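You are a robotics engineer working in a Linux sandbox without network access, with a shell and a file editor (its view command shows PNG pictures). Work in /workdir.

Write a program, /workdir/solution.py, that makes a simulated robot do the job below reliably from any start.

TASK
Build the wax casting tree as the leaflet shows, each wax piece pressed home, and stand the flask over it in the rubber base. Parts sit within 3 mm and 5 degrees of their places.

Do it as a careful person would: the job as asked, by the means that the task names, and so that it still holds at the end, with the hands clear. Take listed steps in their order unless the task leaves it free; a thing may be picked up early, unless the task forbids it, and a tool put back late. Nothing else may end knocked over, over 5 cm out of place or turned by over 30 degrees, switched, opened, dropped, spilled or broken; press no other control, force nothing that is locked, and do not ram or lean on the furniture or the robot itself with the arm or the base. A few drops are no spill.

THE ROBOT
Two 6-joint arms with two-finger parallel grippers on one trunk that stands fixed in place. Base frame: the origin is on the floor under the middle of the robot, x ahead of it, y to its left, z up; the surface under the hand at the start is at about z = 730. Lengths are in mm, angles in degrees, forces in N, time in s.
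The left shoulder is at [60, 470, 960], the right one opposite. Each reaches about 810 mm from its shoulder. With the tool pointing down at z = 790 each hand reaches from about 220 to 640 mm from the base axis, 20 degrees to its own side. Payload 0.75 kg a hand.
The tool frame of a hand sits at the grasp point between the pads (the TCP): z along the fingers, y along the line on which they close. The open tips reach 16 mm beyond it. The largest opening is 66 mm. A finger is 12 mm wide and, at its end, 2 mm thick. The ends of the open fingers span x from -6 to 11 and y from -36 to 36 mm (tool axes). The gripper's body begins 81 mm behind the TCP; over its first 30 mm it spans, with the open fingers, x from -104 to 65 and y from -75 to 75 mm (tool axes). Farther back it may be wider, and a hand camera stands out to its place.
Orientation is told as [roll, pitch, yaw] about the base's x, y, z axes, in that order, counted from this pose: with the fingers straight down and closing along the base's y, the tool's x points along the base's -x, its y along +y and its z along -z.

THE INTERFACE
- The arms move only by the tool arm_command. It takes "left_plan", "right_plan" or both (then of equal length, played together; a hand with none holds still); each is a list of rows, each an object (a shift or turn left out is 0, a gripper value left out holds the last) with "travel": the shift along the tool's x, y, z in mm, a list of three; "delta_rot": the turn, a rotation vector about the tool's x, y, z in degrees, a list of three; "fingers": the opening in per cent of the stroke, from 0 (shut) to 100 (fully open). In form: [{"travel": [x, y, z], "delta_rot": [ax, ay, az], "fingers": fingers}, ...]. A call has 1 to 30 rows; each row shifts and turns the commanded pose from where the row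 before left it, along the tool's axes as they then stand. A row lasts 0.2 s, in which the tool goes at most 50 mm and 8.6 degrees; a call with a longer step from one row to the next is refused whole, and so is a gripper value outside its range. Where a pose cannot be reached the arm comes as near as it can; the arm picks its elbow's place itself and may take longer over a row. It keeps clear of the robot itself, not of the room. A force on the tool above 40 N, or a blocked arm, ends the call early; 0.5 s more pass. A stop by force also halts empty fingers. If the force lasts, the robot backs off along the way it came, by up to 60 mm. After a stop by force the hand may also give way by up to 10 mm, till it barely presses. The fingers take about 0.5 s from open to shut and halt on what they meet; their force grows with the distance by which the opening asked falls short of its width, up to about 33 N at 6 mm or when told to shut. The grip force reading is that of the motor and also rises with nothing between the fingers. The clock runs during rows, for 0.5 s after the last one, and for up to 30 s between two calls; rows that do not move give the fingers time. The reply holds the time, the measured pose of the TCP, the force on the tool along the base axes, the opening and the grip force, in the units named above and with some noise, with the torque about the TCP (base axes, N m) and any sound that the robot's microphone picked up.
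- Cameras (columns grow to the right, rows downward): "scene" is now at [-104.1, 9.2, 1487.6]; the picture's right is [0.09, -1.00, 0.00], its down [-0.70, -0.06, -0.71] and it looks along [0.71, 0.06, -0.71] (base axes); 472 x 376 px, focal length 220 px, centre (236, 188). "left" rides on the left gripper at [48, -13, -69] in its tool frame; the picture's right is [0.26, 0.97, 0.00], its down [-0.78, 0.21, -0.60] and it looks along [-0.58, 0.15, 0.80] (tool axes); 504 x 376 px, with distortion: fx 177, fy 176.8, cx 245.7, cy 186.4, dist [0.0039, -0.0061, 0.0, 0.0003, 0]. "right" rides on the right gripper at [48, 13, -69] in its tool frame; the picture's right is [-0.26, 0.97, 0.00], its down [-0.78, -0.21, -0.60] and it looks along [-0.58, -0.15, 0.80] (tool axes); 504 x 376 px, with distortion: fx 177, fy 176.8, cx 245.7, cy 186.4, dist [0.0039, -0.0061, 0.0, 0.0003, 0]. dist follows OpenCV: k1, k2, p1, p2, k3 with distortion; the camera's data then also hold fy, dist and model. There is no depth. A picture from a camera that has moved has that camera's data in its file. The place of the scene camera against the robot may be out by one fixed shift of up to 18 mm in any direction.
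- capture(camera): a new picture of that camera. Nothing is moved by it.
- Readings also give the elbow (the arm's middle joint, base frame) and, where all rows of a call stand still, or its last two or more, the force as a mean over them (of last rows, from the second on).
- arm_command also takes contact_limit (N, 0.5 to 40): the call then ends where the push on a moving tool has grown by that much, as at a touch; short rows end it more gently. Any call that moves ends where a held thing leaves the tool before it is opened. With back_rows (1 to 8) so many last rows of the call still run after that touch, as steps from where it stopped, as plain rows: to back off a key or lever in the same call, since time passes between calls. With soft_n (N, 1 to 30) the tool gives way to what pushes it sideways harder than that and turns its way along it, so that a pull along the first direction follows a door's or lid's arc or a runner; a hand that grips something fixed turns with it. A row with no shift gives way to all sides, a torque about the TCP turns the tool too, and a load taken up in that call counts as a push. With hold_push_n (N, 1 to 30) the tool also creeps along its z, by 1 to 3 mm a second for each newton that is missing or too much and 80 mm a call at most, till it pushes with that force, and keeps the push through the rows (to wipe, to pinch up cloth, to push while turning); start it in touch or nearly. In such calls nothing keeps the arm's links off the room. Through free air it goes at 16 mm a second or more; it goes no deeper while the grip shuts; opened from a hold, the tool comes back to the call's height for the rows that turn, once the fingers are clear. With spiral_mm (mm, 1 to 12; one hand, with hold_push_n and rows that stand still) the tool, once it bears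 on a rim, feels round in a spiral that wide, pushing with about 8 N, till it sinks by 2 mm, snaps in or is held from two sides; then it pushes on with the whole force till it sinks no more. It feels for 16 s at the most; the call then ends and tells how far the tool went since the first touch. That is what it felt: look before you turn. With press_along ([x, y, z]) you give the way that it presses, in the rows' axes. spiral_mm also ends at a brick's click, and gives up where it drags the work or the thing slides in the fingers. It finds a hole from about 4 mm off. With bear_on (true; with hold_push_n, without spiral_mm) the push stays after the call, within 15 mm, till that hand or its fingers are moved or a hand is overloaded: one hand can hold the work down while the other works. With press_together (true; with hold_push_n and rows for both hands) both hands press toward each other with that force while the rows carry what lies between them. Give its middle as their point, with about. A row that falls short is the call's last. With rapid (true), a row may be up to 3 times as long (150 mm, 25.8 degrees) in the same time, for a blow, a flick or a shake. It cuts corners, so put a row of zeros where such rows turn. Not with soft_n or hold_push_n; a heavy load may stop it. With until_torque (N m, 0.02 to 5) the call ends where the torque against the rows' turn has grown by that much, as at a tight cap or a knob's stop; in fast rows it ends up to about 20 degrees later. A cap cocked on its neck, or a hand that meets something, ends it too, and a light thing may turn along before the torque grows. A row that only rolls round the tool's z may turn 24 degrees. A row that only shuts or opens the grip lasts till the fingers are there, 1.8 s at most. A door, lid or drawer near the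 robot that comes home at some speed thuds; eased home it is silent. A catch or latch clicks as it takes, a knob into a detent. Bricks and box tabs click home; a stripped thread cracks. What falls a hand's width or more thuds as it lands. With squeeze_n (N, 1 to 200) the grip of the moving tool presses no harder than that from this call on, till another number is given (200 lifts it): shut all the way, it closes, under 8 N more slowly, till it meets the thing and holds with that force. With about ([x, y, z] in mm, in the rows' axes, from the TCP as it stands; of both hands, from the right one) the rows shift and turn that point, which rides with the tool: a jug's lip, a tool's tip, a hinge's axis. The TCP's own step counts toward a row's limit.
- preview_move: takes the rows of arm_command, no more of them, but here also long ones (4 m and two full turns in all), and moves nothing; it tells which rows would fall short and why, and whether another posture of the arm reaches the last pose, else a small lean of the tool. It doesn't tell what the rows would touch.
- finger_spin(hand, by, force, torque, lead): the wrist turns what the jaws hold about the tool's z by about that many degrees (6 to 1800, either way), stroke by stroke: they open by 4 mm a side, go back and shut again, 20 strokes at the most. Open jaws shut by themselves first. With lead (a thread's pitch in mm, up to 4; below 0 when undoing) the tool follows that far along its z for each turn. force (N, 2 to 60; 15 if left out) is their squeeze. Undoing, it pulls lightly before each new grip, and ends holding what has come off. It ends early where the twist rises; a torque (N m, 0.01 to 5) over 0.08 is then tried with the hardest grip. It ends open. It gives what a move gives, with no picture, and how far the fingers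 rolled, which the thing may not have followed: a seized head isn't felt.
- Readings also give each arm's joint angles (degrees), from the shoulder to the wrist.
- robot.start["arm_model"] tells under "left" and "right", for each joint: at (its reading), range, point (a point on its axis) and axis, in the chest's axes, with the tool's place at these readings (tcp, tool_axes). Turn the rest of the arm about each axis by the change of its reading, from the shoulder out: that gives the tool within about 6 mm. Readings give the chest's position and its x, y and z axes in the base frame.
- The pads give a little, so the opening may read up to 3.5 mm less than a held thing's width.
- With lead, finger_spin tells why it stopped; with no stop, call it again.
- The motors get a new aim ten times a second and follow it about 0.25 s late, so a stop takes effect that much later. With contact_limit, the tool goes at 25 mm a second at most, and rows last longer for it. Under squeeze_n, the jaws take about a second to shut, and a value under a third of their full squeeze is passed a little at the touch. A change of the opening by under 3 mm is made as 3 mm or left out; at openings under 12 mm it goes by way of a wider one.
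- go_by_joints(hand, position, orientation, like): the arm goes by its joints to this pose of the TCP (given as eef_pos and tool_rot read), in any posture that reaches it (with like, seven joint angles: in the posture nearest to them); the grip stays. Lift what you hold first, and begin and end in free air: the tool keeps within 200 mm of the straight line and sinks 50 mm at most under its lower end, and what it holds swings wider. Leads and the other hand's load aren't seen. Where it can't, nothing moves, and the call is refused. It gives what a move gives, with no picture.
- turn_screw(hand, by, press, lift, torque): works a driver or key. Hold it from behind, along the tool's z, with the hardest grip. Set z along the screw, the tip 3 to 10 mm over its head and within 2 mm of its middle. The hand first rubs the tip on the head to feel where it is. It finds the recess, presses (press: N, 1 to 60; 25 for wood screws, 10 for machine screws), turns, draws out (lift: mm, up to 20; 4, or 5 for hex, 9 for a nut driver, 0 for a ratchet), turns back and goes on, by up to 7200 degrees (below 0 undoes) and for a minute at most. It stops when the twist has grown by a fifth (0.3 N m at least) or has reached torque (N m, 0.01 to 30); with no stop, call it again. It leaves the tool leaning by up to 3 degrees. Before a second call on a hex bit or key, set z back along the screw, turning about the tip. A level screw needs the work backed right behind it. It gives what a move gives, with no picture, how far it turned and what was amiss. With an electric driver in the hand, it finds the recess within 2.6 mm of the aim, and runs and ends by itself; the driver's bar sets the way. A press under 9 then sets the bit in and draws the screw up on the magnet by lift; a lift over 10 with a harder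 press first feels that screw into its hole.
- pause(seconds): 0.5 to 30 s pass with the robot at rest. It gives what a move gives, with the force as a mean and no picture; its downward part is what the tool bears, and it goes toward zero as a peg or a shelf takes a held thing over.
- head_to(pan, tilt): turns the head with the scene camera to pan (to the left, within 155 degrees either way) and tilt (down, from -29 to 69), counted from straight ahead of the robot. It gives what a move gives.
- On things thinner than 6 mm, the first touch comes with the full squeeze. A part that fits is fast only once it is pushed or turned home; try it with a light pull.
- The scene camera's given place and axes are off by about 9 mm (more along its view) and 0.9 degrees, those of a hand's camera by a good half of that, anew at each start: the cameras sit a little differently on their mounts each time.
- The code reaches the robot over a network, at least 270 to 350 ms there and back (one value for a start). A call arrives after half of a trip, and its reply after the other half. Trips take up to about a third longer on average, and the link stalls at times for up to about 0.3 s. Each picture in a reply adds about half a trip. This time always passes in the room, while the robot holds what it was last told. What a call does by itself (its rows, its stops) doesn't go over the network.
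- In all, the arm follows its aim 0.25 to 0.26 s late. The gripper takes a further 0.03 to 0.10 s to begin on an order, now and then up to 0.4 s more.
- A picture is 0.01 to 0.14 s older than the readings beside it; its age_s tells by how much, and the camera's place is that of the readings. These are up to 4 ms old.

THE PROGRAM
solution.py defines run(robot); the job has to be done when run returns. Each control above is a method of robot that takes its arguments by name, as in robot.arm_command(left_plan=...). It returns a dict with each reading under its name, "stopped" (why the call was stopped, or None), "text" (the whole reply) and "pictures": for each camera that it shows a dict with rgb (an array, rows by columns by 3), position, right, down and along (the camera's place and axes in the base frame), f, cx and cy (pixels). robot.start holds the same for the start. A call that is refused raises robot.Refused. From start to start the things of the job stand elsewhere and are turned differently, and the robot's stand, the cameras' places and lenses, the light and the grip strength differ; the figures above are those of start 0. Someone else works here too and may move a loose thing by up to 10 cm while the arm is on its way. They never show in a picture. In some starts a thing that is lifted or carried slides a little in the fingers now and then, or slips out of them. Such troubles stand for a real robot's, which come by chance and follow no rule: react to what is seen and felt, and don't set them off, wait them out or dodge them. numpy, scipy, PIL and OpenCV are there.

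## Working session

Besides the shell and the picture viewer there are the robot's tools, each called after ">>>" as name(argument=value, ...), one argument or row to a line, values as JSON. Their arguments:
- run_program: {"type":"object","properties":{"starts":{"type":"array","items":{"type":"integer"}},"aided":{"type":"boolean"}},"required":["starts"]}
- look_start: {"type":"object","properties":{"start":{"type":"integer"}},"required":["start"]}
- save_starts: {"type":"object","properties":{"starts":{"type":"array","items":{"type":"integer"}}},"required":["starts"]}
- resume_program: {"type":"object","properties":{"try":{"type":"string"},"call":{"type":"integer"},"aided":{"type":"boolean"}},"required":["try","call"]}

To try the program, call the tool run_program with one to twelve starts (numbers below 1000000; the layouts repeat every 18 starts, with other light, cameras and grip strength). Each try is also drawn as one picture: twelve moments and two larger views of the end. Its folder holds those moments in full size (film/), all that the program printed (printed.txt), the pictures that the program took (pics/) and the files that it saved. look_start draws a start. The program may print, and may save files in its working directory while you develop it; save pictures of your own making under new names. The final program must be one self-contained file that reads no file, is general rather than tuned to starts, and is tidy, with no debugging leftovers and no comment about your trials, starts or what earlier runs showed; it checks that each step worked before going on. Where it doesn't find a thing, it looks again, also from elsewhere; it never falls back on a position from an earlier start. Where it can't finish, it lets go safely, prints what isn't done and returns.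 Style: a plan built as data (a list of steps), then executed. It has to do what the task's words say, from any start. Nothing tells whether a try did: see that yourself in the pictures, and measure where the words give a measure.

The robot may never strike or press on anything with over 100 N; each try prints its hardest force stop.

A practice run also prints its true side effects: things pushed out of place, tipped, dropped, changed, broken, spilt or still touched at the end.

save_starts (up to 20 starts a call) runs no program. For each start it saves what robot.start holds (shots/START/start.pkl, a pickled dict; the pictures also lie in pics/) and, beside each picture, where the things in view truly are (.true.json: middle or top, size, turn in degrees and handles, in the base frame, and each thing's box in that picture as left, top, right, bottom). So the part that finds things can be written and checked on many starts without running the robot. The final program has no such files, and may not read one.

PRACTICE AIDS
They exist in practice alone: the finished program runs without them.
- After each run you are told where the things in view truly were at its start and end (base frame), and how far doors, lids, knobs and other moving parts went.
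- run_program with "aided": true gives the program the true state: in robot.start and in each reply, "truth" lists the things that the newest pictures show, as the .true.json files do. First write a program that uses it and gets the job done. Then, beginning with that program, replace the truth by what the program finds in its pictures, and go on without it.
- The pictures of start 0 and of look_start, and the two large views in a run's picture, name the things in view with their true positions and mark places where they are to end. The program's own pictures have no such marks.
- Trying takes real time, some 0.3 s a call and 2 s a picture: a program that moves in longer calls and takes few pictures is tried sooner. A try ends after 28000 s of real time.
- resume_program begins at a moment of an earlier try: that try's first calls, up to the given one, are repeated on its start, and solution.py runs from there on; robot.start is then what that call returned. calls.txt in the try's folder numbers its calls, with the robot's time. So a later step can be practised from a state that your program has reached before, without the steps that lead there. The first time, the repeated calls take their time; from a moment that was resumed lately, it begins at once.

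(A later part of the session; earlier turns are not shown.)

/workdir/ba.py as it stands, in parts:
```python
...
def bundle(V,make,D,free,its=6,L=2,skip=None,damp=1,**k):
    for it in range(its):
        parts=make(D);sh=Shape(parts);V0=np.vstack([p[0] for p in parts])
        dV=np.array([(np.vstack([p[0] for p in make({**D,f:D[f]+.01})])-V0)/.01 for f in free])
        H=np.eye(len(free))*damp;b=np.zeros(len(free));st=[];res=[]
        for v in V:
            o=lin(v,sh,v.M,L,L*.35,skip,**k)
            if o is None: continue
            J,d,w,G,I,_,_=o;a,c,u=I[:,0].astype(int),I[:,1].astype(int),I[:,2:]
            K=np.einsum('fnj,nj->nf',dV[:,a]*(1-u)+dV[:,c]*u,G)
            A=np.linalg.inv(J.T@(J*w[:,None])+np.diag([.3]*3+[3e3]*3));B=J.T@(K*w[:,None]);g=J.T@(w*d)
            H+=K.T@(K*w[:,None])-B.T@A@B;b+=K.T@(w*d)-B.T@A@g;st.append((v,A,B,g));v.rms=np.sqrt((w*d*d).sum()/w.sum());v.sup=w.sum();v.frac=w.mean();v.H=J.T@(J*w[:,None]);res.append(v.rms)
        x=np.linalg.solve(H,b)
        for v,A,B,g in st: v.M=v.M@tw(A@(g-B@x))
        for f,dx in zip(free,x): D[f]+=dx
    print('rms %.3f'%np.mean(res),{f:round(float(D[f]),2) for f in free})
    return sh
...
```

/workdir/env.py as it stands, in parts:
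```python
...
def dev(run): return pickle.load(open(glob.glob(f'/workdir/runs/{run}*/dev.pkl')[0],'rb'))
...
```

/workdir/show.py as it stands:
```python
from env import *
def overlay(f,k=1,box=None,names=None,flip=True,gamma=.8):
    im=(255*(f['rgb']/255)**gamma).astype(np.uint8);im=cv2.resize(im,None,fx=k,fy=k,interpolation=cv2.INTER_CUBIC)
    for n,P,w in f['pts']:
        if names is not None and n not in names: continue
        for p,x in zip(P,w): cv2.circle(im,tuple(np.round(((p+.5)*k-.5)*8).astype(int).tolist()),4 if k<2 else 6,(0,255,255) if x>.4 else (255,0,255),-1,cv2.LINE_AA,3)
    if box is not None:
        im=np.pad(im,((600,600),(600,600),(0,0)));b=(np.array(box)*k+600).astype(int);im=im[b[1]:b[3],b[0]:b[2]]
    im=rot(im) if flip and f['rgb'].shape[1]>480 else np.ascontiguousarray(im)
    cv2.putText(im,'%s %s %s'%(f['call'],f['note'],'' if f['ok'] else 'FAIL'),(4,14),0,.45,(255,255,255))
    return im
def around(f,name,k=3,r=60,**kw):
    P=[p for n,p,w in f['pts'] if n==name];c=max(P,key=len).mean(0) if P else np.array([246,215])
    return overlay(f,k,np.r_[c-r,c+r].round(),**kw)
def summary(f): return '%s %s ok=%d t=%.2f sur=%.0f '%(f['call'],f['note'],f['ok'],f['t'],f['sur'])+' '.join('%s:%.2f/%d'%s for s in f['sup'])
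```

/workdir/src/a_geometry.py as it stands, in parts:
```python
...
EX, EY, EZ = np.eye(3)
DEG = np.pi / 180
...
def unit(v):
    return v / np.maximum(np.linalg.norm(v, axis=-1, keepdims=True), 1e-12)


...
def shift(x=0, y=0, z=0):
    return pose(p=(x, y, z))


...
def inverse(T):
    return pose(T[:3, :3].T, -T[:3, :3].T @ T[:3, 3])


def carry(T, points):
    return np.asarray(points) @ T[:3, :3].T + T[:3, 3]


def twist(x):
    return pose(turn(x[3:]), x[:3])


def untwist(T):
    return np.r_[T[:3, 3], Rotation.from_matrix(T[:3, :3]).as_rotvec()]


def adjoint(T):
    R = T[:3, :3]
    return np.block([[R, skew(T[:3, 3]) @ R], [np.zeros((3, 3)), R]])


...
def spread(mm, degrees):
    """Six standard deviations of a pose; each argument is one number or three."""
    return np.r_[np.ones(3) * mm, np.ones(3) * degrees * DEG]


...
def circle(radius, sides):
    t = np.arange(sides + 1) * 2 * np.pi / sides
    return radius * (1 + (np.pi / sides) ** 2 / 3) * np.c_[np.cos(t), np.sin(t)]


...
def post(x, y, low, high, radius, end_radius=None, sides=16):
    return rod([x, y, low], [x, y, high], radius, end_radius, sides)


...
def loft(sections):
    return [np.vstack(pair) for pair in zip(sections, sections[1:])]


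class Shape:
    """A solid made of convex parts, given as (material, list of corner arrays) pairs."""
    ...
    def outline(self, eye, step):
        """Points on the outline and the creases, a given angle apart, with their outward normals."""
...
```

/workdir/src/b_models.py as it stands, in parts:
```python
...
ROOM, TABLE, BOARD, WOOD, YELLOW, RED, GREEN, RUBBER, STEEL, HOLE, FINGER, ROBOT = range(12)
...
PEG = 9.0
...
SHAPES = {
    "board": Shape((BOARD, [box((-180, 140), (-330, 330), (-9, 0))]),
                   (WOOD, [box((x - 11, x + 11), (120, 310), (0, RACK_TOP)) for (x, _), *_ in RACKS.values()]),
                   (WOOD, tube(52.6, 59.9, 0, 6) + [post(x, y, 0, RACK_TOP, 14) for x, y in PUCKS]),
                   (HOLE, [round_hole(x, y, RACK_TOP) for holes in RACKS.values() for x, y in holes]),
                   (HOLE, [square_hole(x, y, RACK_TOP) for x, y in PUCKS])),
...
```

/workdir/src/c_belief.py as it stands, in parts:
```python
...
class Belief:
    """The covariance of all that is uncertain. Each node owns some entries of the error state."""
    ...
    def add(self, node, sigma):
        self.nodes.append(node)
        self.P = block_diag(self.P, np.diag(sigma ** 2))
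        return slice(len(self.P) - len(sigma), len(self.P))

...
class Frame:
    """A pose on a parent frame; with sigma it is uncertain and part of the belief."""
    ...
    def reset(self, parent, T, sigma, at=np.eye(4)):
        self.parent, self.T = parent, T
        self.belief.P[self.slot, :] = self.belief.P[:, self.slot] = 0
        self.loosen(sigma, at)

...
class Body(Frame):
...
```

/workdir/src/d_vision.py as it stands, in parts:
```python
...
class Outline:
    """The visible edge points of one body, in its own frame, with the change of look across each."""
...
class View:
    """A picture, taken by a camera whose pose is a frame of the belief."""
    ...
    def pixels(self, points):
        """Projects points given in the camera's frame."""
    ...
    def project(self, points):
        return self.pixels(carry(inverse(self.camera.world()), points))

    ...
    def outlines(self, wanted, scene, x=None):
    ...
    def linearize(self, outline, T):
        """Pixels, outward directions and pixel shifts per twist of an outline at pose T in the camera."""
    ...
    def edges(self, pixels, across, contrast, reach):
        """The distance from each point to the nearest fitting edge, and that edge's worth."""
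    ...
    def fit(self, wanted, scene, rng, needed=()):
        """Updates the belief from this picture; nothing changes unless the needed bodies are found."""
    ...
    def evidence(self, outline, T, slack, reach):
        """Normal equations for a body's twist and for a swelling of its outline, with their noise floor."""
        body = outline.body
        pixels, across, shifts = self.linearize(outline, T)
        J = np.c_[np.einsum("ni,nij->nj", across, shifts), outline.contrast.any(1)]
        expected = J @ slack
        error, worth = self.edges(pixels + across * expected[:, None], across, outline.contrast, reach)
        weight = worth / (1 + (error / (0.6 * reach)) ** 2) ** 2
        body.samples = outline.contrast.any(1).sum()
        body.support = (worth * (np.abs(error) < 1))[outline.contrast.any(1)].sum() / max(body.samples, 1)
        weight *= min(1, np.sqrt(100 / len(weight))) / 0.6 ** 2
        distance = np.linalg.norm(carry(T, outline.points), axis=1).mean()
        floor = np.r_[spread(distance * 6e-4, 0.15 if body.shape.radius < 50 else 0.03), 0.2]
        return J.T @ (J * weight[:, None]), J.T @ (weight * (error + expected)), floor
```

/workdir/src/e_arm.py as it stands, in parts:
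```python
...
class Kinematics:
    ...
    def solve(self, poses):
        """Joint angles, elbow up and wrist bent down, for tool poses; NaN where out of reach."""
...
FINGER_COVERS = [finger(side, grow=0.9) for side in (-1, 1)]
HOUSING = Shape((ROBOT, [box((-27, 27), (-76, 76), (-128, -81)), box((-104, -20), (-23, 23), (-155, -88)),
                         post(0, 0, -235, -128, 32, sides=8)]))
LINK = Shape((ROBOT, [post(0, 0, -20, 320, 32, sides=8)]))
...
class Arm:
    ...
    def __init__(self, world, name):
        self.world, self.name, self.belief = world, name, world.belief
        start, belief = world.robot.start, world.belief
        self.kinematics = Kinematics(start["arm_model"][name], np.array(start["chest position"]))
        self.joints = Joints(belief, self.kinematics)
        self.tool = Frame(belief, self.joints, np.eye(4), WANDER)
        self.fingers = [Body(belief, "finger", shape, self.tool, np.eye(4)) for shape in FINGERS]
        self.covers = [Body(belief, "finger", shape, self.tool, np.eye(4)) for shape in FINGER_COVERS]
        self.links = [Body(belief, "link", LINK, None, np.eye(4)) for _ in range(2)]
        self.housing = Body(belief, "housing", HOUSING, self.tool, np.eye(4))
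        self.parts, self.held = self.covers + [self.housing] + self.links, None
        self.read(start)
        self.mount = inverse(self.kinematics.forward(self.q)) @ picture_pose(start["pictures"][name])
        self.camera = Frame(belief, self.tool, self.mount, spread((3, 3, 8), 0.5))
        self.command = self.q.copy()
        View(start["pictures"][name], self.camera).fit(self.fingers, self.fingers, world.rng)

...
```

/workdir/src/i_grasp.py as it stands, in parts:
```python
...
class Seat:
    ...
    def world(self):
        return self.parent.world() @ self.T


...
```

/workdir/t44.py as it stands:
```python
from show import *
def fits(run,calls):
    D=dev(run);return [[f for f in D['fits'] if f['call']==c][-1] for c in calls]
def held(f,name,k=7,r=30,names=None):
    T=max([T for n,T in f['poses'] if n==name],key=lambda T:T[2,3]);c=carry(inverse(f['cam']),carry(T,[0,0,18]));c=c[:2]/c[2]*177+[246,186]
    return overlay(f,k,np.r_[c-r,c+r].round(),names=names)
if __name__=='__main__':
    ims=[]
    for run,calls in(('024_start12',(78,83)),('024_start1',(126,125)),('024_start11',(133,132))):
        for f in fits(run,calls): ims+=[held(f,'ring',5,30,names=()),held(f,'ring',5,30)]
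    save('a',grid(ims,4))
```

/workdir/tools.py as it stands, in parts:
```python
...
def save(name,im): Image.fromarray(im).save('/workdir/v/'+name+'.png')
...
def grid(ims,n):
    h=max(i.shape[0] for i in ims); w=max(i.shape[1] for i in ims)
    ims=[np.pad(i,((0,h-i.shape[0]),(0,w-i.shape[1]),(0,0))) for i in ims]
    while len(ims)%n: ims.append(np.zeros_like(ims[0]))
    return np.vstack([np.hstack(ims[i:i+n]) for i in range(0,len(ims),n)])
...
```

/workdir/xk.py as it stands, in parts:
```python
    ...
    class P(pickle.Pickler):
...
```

View /workdir/v/a.png

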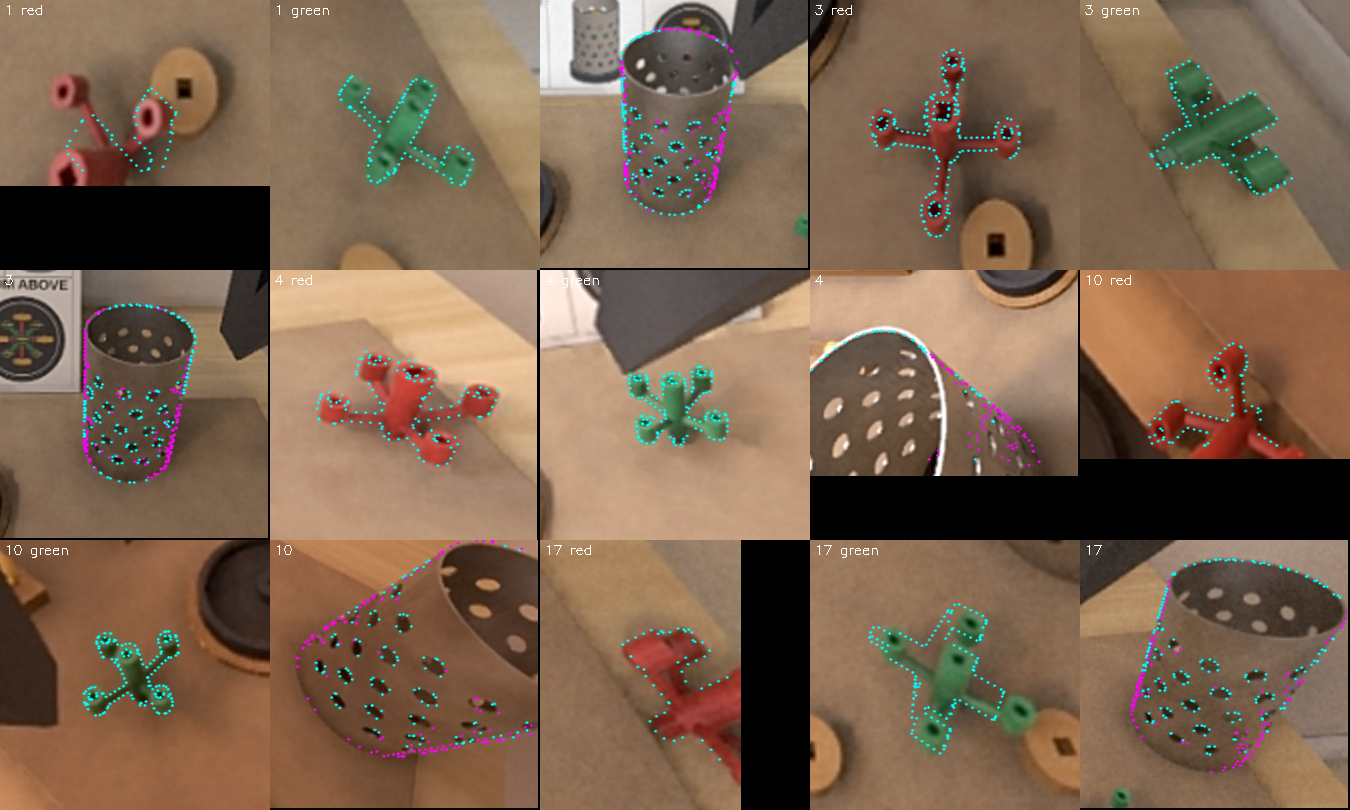

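```bash
cd /workdir && sed -i "s#^def dev(run):.*#def dev(run): return pickle.load(open((glob.glob(f'/workdir/runs/{run}/dev.pkl') or glob.glob(f'/workdir/runs/{run}*/dev.pkl'))[0],'rb'))#" env.py && grep -h study runs/024_start1/trace.txt | sed -n '8,14p' | cut -c1-60;  grep -h study runs/024_start11/trace.txt | sed -n '13,17p' | cut -c1-60; export OMP_NUM_THREADS=1 OPENBLAS_NUM_THREADS=1; sed -i "s/(133,132)/(136,135)/;s/(126,125)/(129,128)/" t44.py; python3 t44.py
```

```text
[78 213s]   study [(78, 1, 4)] sup 0.72/78 at [ 1.   1.9 12.
[100 259s]   study [(100, 0, 5), (100, 0, 14), (100, 0, 10)]
[120 324s]   study [(120, 1, 6)] sup 0.87/64 at [-105.2  266
[122 332s]   study [(122, 1, 13)] sup 0.77/80 at [-2.8  1.  
[126 348s]   study [(125, 1, 20), (126, 1, 9)] sup 0.76/81 a
[129 355s]   study [(128, 1, 7), (129, 1, 3)] sup 0.74/86 at
[148 405s]   study [(148, 1, 7)] sup 0.72/76 at [-133.5  187
[128 326s]   study [(128, 1, 9)] sup 0.72/81 at [-135.9  193
[130 332s]   study [(130, 1, 5)] sup 0.73/81 at [-1.3  1.4 3
[133 340s]   study [(132, 1, 23), (133, 1, 5)] sup 0.95/60 a
[136 346s]   study [(135, 1, 15), (136, 1, 3)] sup 0.80/84 a
[157 394s]   study [(157, 1, 13)] sup 0.64/95 at [-84.2 244.
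```

View /workdir/v/a.png

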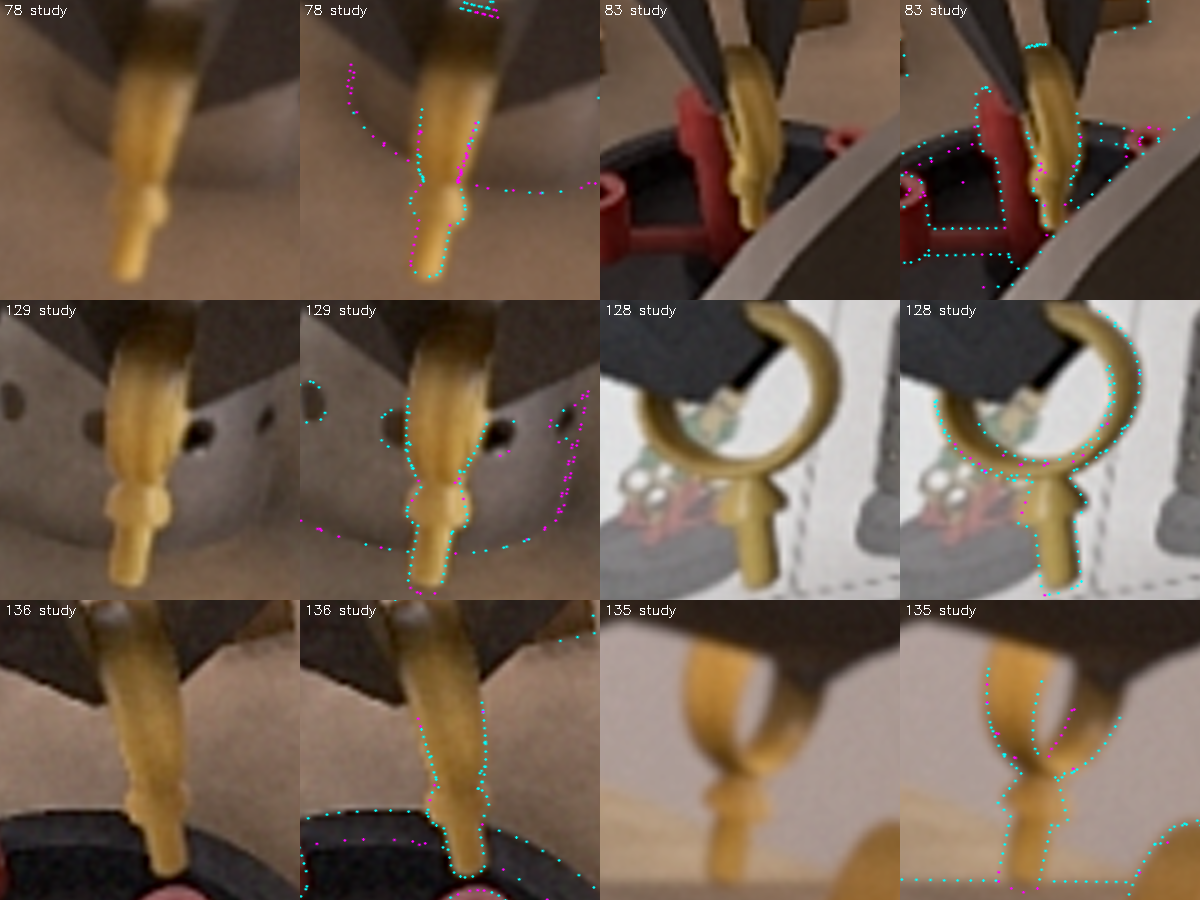

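```bash
cd /workdir && cat > t45.py <<'EOF'
from show import *
from scipy.optimize import least_squares
import env
def collect(runs,name,maxd=190,heldonly=False):
    out=[]
    for run in runs:
        D=dev(run);seen=set()
        for f in D['fits'][::-1]:
            if f['call'] in seen or f['call']<1 or not f['ok'] or f['rgb'].shape[1]<480: continue
            seen.add(f['call']);pic=list(D['log'][f['call']][2]['pictures'].values())[0]
            for k,(n,T) in enumerate(f['poses']):
                if n!=name: continue
                d=np.linalg.norm(carry(T,SHAPES[name].middle)-f['cam'][:3,3])
                if d<maxd: out.append(dict(run=run,f=f,pic=pic,k=k,T=T,d=d))
    return out
def scene_of(c,shape):
    B=Belief();sc=[]
    nf=0
    for k,(n,T) in enumerate(c['f']['poses']):
        if n=='finger': s=FINGER_COVERS[nf%2];nf+=1
        else: s={'housing':HOUSING,'link':LINK}.get(n) or SHAPES[n]
        sc.append(Body(B,n,shape if k==c['k'] else s,None,T))
    return B,sc
def residuals(c,shape,refit=True,sig=(.7,1.5)):
    B,sc=scene_of(c,shape);b=sc[c['k']];v=c.get('v') or View(c['pic'],None);c['v']=v;v.camera=Frame(B,None,c['f']['cam']);b.T=c.get('T2',c['T'])
    M=shift(*shape.middle)
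    for it in range(3 if refit else 1):
        o=v.outlines([b],sc)
        if not o: return None
        o=o[0];P,m,S=v.linearize(o,inverse(v.camera.world())@b.world());e,w=v.edges(P,m,o.contrast,2.5);J=np.einsum('ni,nij->nj',m,S)
        if refit and it<2:
            A=adjoint(M)*spread(*sig);Jw=J@A;ww=w/(1+(e/1.)**2)**2/.6**2
            x=np.linalg.solve(Jw.T@(Jw*ww[:,None])+np.eye(6),Jw.T@(ww*e));b.T=b.T@twist(A@x)
    c['T2']=b.T
    pxmm=np.einsum('nj,nj->n',J[:,:3],o.normals);eye=unit(carry(inverse(b.T),v.camera.position)-shape.middle)
    return dict(p=o.points,n=o.normals,e=e/pxmm,epx=e,w=w,eye=eye,con=o.contrast)
def report(C,shape,regions,**k):
    R=[r for r in (residuals(c,shape,**k) for c in C) if r is not None and (r['w']*(abs(r['epx'])<1)).mean()>.45]
    A={k:np.concatenate([r[k] for r in R]) for k in('p','n','e','w')};A['eye']=np.concatenate([np.tile(r['eye'],(len(r['e']),1)) for r in R]);ok=A['w']>.4
    print(len(R),'views');out=[]
    for nm,f in regions.items():
        m=ok&f(*A['p'].T,*A['n'].T,A['eye'].T)
        if m.sum()>3: out.append('%s %.2f±%.2f(%d)'%(nm,np.median(A['e'][m]),1.48*np.median(abs(A['e'][m]-np.median(A['e'][m]))),m.sum()))
    print('; '.join(out));return A
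RUNS=['024_start12','024_start7','024_start11','024_start1']
def rr(y,z): return np.hypot(y,z-25)
RING={'tip-low':lambda x,y,z,a,b,c,e:(z<2)&(c<-.6)&(abs(e[2])<.35),'tip-high':lambda x,y,z,a,b,c,e:(z<2)&(c<-.5)&(e[2]>.35),'tipside':lambda x,y,z,a,b,c,e:(z<2)&(abs(c)<.3),'peg':lambda x,y,z,a,b,c,e:(z>2)&(z<8.5)&(abs(c)<.3),
'coneunder':lambda x,y,z,a,b,c,e:(abs(z-9)<.1)&(c<-.4),'conerim':lambda x,y,z,a,b,c,e:(z>8.9)&(z<10)&(c>-.3),'cone10':lambda x,y,z,a,b,c,e:(z>10)&(z<12),'cone12':lambda x,y,z,a,b,c,e:(z>12)&(z<13.9)}
for nm,lo,hi in(('bot',14,18),('low',18,23),('mid',23,28),('up',28,33),('top',33,37)):
    RING['out-'+nm]=lambda x,y,z,a,b,c,e,lo=lo,hi=hi:(z>lo)&(z<hi)&(abs(a)<.5)&((b*y+c*(z-25))>0)&(abs(e[0])>.6)
    RING['in-'+nm]=lambda x,y,z,a,b,c,e,lo=lo,hi=hi:(z>lo)&(z<hi)&(abs(a)<.5)&((b*y+c*(z-25))<0)&(abs(e[0])>.6)
    RING['wid-'+nm]=lambda x,y,z,a,b,c,e,lo=lo,hi=hi:(z>lo)&(z<hi)&(abs(a)>.9)
if __name__=='__main__':
    C=collect(RUNS,'ring',170);C=[c for c in C if c['T'][2,3]>c['f']['poses'][0][1][2,3]+46 and c['f']['note']=='study']
    face=[c for c in C if abs(unit(carry(inverse(c['T']),c['f']['cam'][:3,3]))[0])>.5]
    print('face');report(face,SHAPES['ring'],RING)
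    print('edge');report([c for c in C if not any(c is x for x in face)],SHAPES['ring'],RING)
EOF
export OMP_NUM_THREADS=1 OPENBLAS_NUM_THREADS=1; python3 t45.py
```

```text
face
8 views
tip-low -0.32±0.18(10); tip-high 0.04±0.55(18); tipside -0.05±0.30(21); peg -0.02±0.16(65); coneunder -0.11±0.23(23); conerim 0.19±0.26(25); cone10 0.24±0.15(25); cone12 0.06±0.12(12); out-bot 0.33±0.40(108); in-bot 0.42±0.43(90); out-low 0.10±0.30(90); in-low 0.18±0.56(52); out-mid 0.28±0.27(34); in-mid 0.16±0.36(31); out-up 0.09±0.27(28)
edge
53 views
tip-low -0.27±0.36(13); tip-high -0.00±0.16(175); tipside 0.02±0.21(177); peg 0.08±0.20(389); coneunder -0.05±0.30(196); conerim 0.11±0.35(199); cone10 0.30±0.49(165); cone12 0.30±0.40(69); wid-bot 0.16±0.27(243); wid-low 0.07±0.20(216); wid-mid 0.11±0.21(323); wid-up 0.16±0.19(76)
```

```bash
cd /workdir && cat > t46.py <<'EOF'
from t45 import *
def rectify(c,shape,k=9,T=None,zr=(-4,46),w=15):
    v=View(c['pic'],Frame(Belief(),None,c['f']['cam']));T=c['T'] if T is None else T
    eye=carry(inverse(T),v.camera.position);side=unit(np.cross(EZ,eye))
    u,z=np.meshgrid(np.arange(-w,w,1/k),np.arange(zr[1],zr[0],-1/k));P=v.project(carry(T,u[...,None]*side+z[...,None]*EZ)).astype(np.float32)
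    im=cv2.remap(c['f']['rgb'],P[...,0],P[...,1],cv2.INTER_CUBIC);im=(255*(im/255)**.8).astype(np.uint8)
    B,sc=scene_of(c,shape);b=sc[c['k']];b.T=T
    for o in v.outlines([b],sc):
        n=np.cross(side,EZ);r=o.points-eye;p=eye+r*(-(eye@n)/(r@n))[:,None]
        for a,h in zip(p@side,p[:,2]): cv2.circle(im,(int((a+w)*k),int((zr[1]-h)*k)),1,(0,255,255),-1)
    cv2.putText(im,'%s %d d%.0f el%.0f'%(c['run'][-2:],c['f']['call'],c['d'],np.degrees(np.arcsin(unit(eye-[0,0,15])[2]))),(2,12),0,.42,(255,255,255));return im
if __name__=='__main__':
    C=collect(RUNS,'ring',175);C=[c for c in C if c['T'][2,3]>c['f']['poses'][0][1][2,3]+46 and c['f']['note']=='study']
    face=[c for c in C if abs(unit(carry(inverse(c['T']),c['f']['cam'][:3,3]))[0])>.5]
    ims=[]
    for c in face:
        r=residuals(c,SHAPES['ring'])
        if r is not None and (r['w']*(abs(r['epx'])<1)).mean()>.45: ims.append(rectify(c,SHAPES['ring'],T=c['T2'],zr=(-4,39)))
    save('a',grid(ims[:10],5))
EOF
export OMP_NUM_THREADS=1 OPENBLAS_NUM_THREADS=1; python3 t46.py
```

```text
(no output)
```

View /workdir/v/a.png

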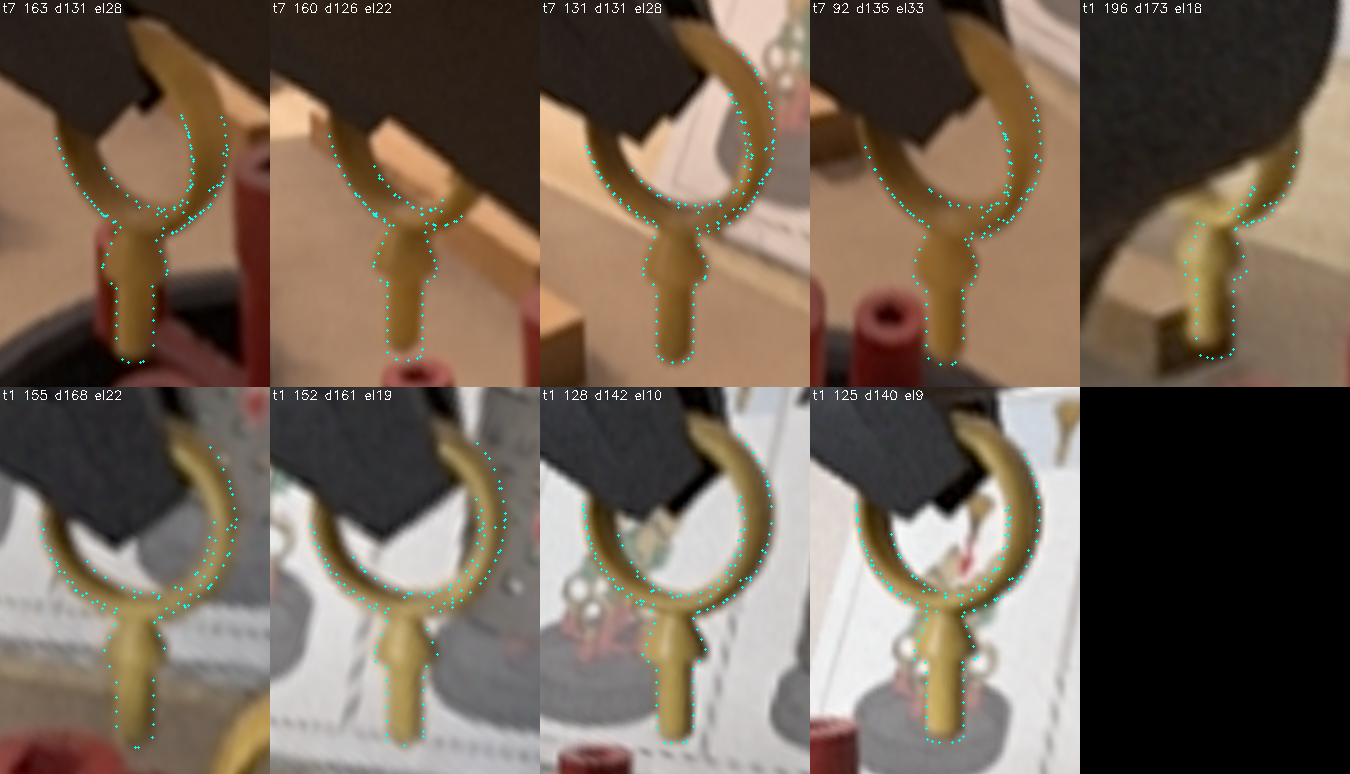

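```bash
cd /workdir && cat > t47.py <<'EOF'
from t45 import *
from scipy.spatial import cKDTree
def calibrate(C,make,th,names,rounds=4,sig=(.6,1.5),prior=1.0):
    th=np.array(th,float);th0=th.copy();n=len(th)
    for it in range(rounds):
        sh=make(*th);alt=[make(*(th+.12*e)) for e in np.eye(n)];H=np.eye(n+1)/prior**2;g=np.r_[th0-th,0]/prior**2;used=0;ss=[]
        for c in C:
            r=residuals(c,sh,sig=sig)
            if r is None or (r['w']*(abs(r['epx'])<1)).mean()<.45: continue
            used+=1;v=c['v'];T=inverse(v.camera.world())@c['T2'];o=Outline(None,r['p'],r['n'],r['con']);P,m,S=v.linearize(o,T);eye=inverse(T)[:3,3]
            def dist(s):
                p,nn,_=s.outline(eye,.3/177);Q=v.pixels(carry(T,p));N=unit(v.pixels(carry(T,p+.05*nn))-Q)
                j=cKDTree(np.c_[Q,2*N]).query(np.c_[P,2*m])[1];return np.clip(((Q[j]-P)*m).sum(1),-.5,.5)
            d0=dist(sh);Js=np.c_[np.array([(dist(s)-d0)/.12 for s in alt]).T,np.ones(len(P))];Jp=np.einsum('ni,nij->nj',m,S)@(adjoint(shift(*sh.middle))*spread(*sig))
            e=r['epx'];w=r['w']/(1+(e/.8)**2)**2/.5**2;ss.append(np.average(e**2,weights=w))
            A=Jp.T@(Jp*w[:,None])+np.eye(6);Bm=Js.T@(Jp*w[:,None]);K=Bm@np.linalg.inv(A)
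            H+=Js.T@(Js*w[:,None])-K@Bm.T;g+=Js.T@(w*e)-K@(Jp.T@(w*e))
        H[n,n]+=1/.03**2;x=np.linalg.solve(H,g);th+=x[:n];sd=np.sqrt(np.diag(np.linalg.inv(H)))
    print(used,'views rms %.3f swell %.2f'%(np.sqrt(np.mean(ss)),x[n]),' '.join('%s=%.2f(%.2f)'%z for z in zip(names.split(),th,sd)),flush=True);return th
def stem(z0,r0,rp,rc,rt): return [np.vstack([post(0,0,z0,z0+1.2,r0,rp,12),post(0,0,z0+1.2,PEG,rp,sides=12)]),post(0,0,PEG,14,rc,rt,sides=12)]
def ring(z0,r0,rp,rc,rt,cz,ri,ro,w,dw):
    return Shape((YELLOW,stem(z0,r0,rp,rc,rt)+loft([np.array([[s*sh*(w+dw*z),r*y,cz+r*z] for s in(-1,1) for r,sh in((ri,.7),((ri+ro)/2,1),(ro,.65))]) for y,z in circle(1,20)])))
if __name__=='__main__':
    C=collect(RUNS,'ring',150);held=[c for c in C if c['T'][2,3]>c['f']['poses'][0][1][2,3]+46 and c['f']['note']=='study']
    rest=[c for c in C if not any(c is x for x in held) and abs(unit(carry(inverse(c['T']),c['f']['cam'][:3,3]))[0])>.5]
    print(len(held),len(rest));calibrate(held+rest[:50],ring,[0,1.5,2,3.6,1.7,25,9.3,11.05,2.85,.85],'z0 r0 rp rc rt cz ri ro w dw')
EOF
export OMP_NUM_THREADS=1 OPENBLAS_NUM_THREADS=1; time python3 t47.py
```

```text
54 64
75 views rms 0.348 swell 0.07 z0=0.08(0.05) r0=1.82(0.04) rp=1.96(0.02) rc=3.54(0.02) rt=1.95(0.04) cz=24.87(0.02) ri=9.28(0.02) ro=10.90(0.01) w=3.07(0.01) dw=0.66(0.02)
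real	0m29.699s
user	0m28.707s
sys	0m0.984s
```

```bash
cd /workdir && cat > t48.py <<'EOF'
from t47 import *
# own-camera-only estimate of the pivot of a held ring, starting from the observer's estimate
C=collect(RUNS,'ring',150);held=[c for c in C if c['T'][2,3]>c['f']['poses'][0][1][2,3]+46 and c['f']['note']=='study']
calls={(c['run'],c['f']['call']) for c in held if abs(unit(carry(inverse(c['T']),c['f']['cam'][:3,3]))[0])>.55}
own=[c for c in held if (c['run'],c['f']['call']-1) in calls]
new=ring(0.08,1.8,1.96,3.54,1.95,24.87,9.28,10.9,3.07,.66)
for nm,sh in(('old',SHAPES['ring']),('new',new)):
    out=[]
    for c in own:
        B,sc=scene_of(c,sh);G=shift(z=31);b=Body(B,'ring',sh,None,c['T'],spread(1,1));b.reset(None,c['T'],spread((.3,2,2),(4,1,1)),G);sc[c['k']]=b
        v=View(c['pic'],Frame(B,None,c['f']['cam']));v.fit([b],sc,np.random.default_rng(0));s=np.sign(carry(inverse(c['T']),v.camera.position)[1])
        x=untwist(inverse(c['T'])@b.T);out.append((s*x[1],x[2],s*x[3]/DEG,b.support))
    print(nm,np.array(out).T.round(1),sep='\n')
EOF
export OMP_NUM_THREADS=1 OPENBLAS_NUM_THREADS=1; time python3 t48.py
```

```text
old
[[-1.6 -2.8 -3.2 -3.  -2.9]
 [-0.3 -0.7 -0.3 -0.5 -0.2]
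 [-1.9 -3.5 -4.5 -4.  -4.2]
 [ 0.9  1.   0.9  0.8  0.9]]
new
[[-0.8 -1.7 -2.4 -2.  -1.9]
 [-0.  -0.4 -0.1 -0.2  0.3]
 [-0.1 -1.8 -3.1 -2.  -3.8]
 [ 0.9  1.   0.9  0.9  0.9]]
real	0m2.465s
user	0m2.252s
sys	0m0.208s
```

```bash
cd /workdir && cat > t49.py <<'EOF'
from t44 import *
D=dev('024_start12')
for c in (84,95,96,99):
    print(c,[(t['name'][-8:],t['centre'],t.get('yaw',t.get('turn')),{k:v for k,v in t.items() if k not in('name','centre','box')}) for t in D['log'][c][2]['truth'] if 'ring' in t['name'] and t['centre'][2]>770])
ims=[]
for f in fits('024_start12',(95,96)): ims+=[held(f,'ring',4,50,names=())]
for f in fits('024_start1',(213,214)): ims+=[held(f,'ring',4,50,names=())]
for f in fits('024_start26',(33,39)): ims+=[cv2.resize(overlay(f,1),(533,400))[:,66:466]]
save('a',grid(ims,3))
EOF
export OMP_NUM_THREADS=1 OPENBLAS_NUM_THREADS=1; python3 t49.py
```

```text
84 [('wax ring', [469.0, -56.0, 803.0], -93.0, {'size': [22.0, 7.0, 36.0], 'yaw': -93.0, 'tilt': 7, 'foot_top_z': [783.0, 822.0]})]
95 [('wax ring', [470.0, -60.0, 791.0], -93.0, {'size': [22.0, 7.0, 36.0], 'yaw': -93.0, 'tilt': 6, 'foot_top_z': [772.0, 810.0]})]
96 [('wax ring', [470.0, -60.0, 791.0], -93.0, {'size': [22.0, 7.0, 36.0], 'yaw': -93.0, 'tilt': 6, 'foot_top_z': [772.0, 810.0]})]
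99 [('wax ring', [470.0, -59.0, 806.0], -93.0, {'size': [22.0, 7.0, 36.0], 'yaw': -93.0, 'tilt': 7, 'foot_top_z': [787.0, 825.0]})]
```

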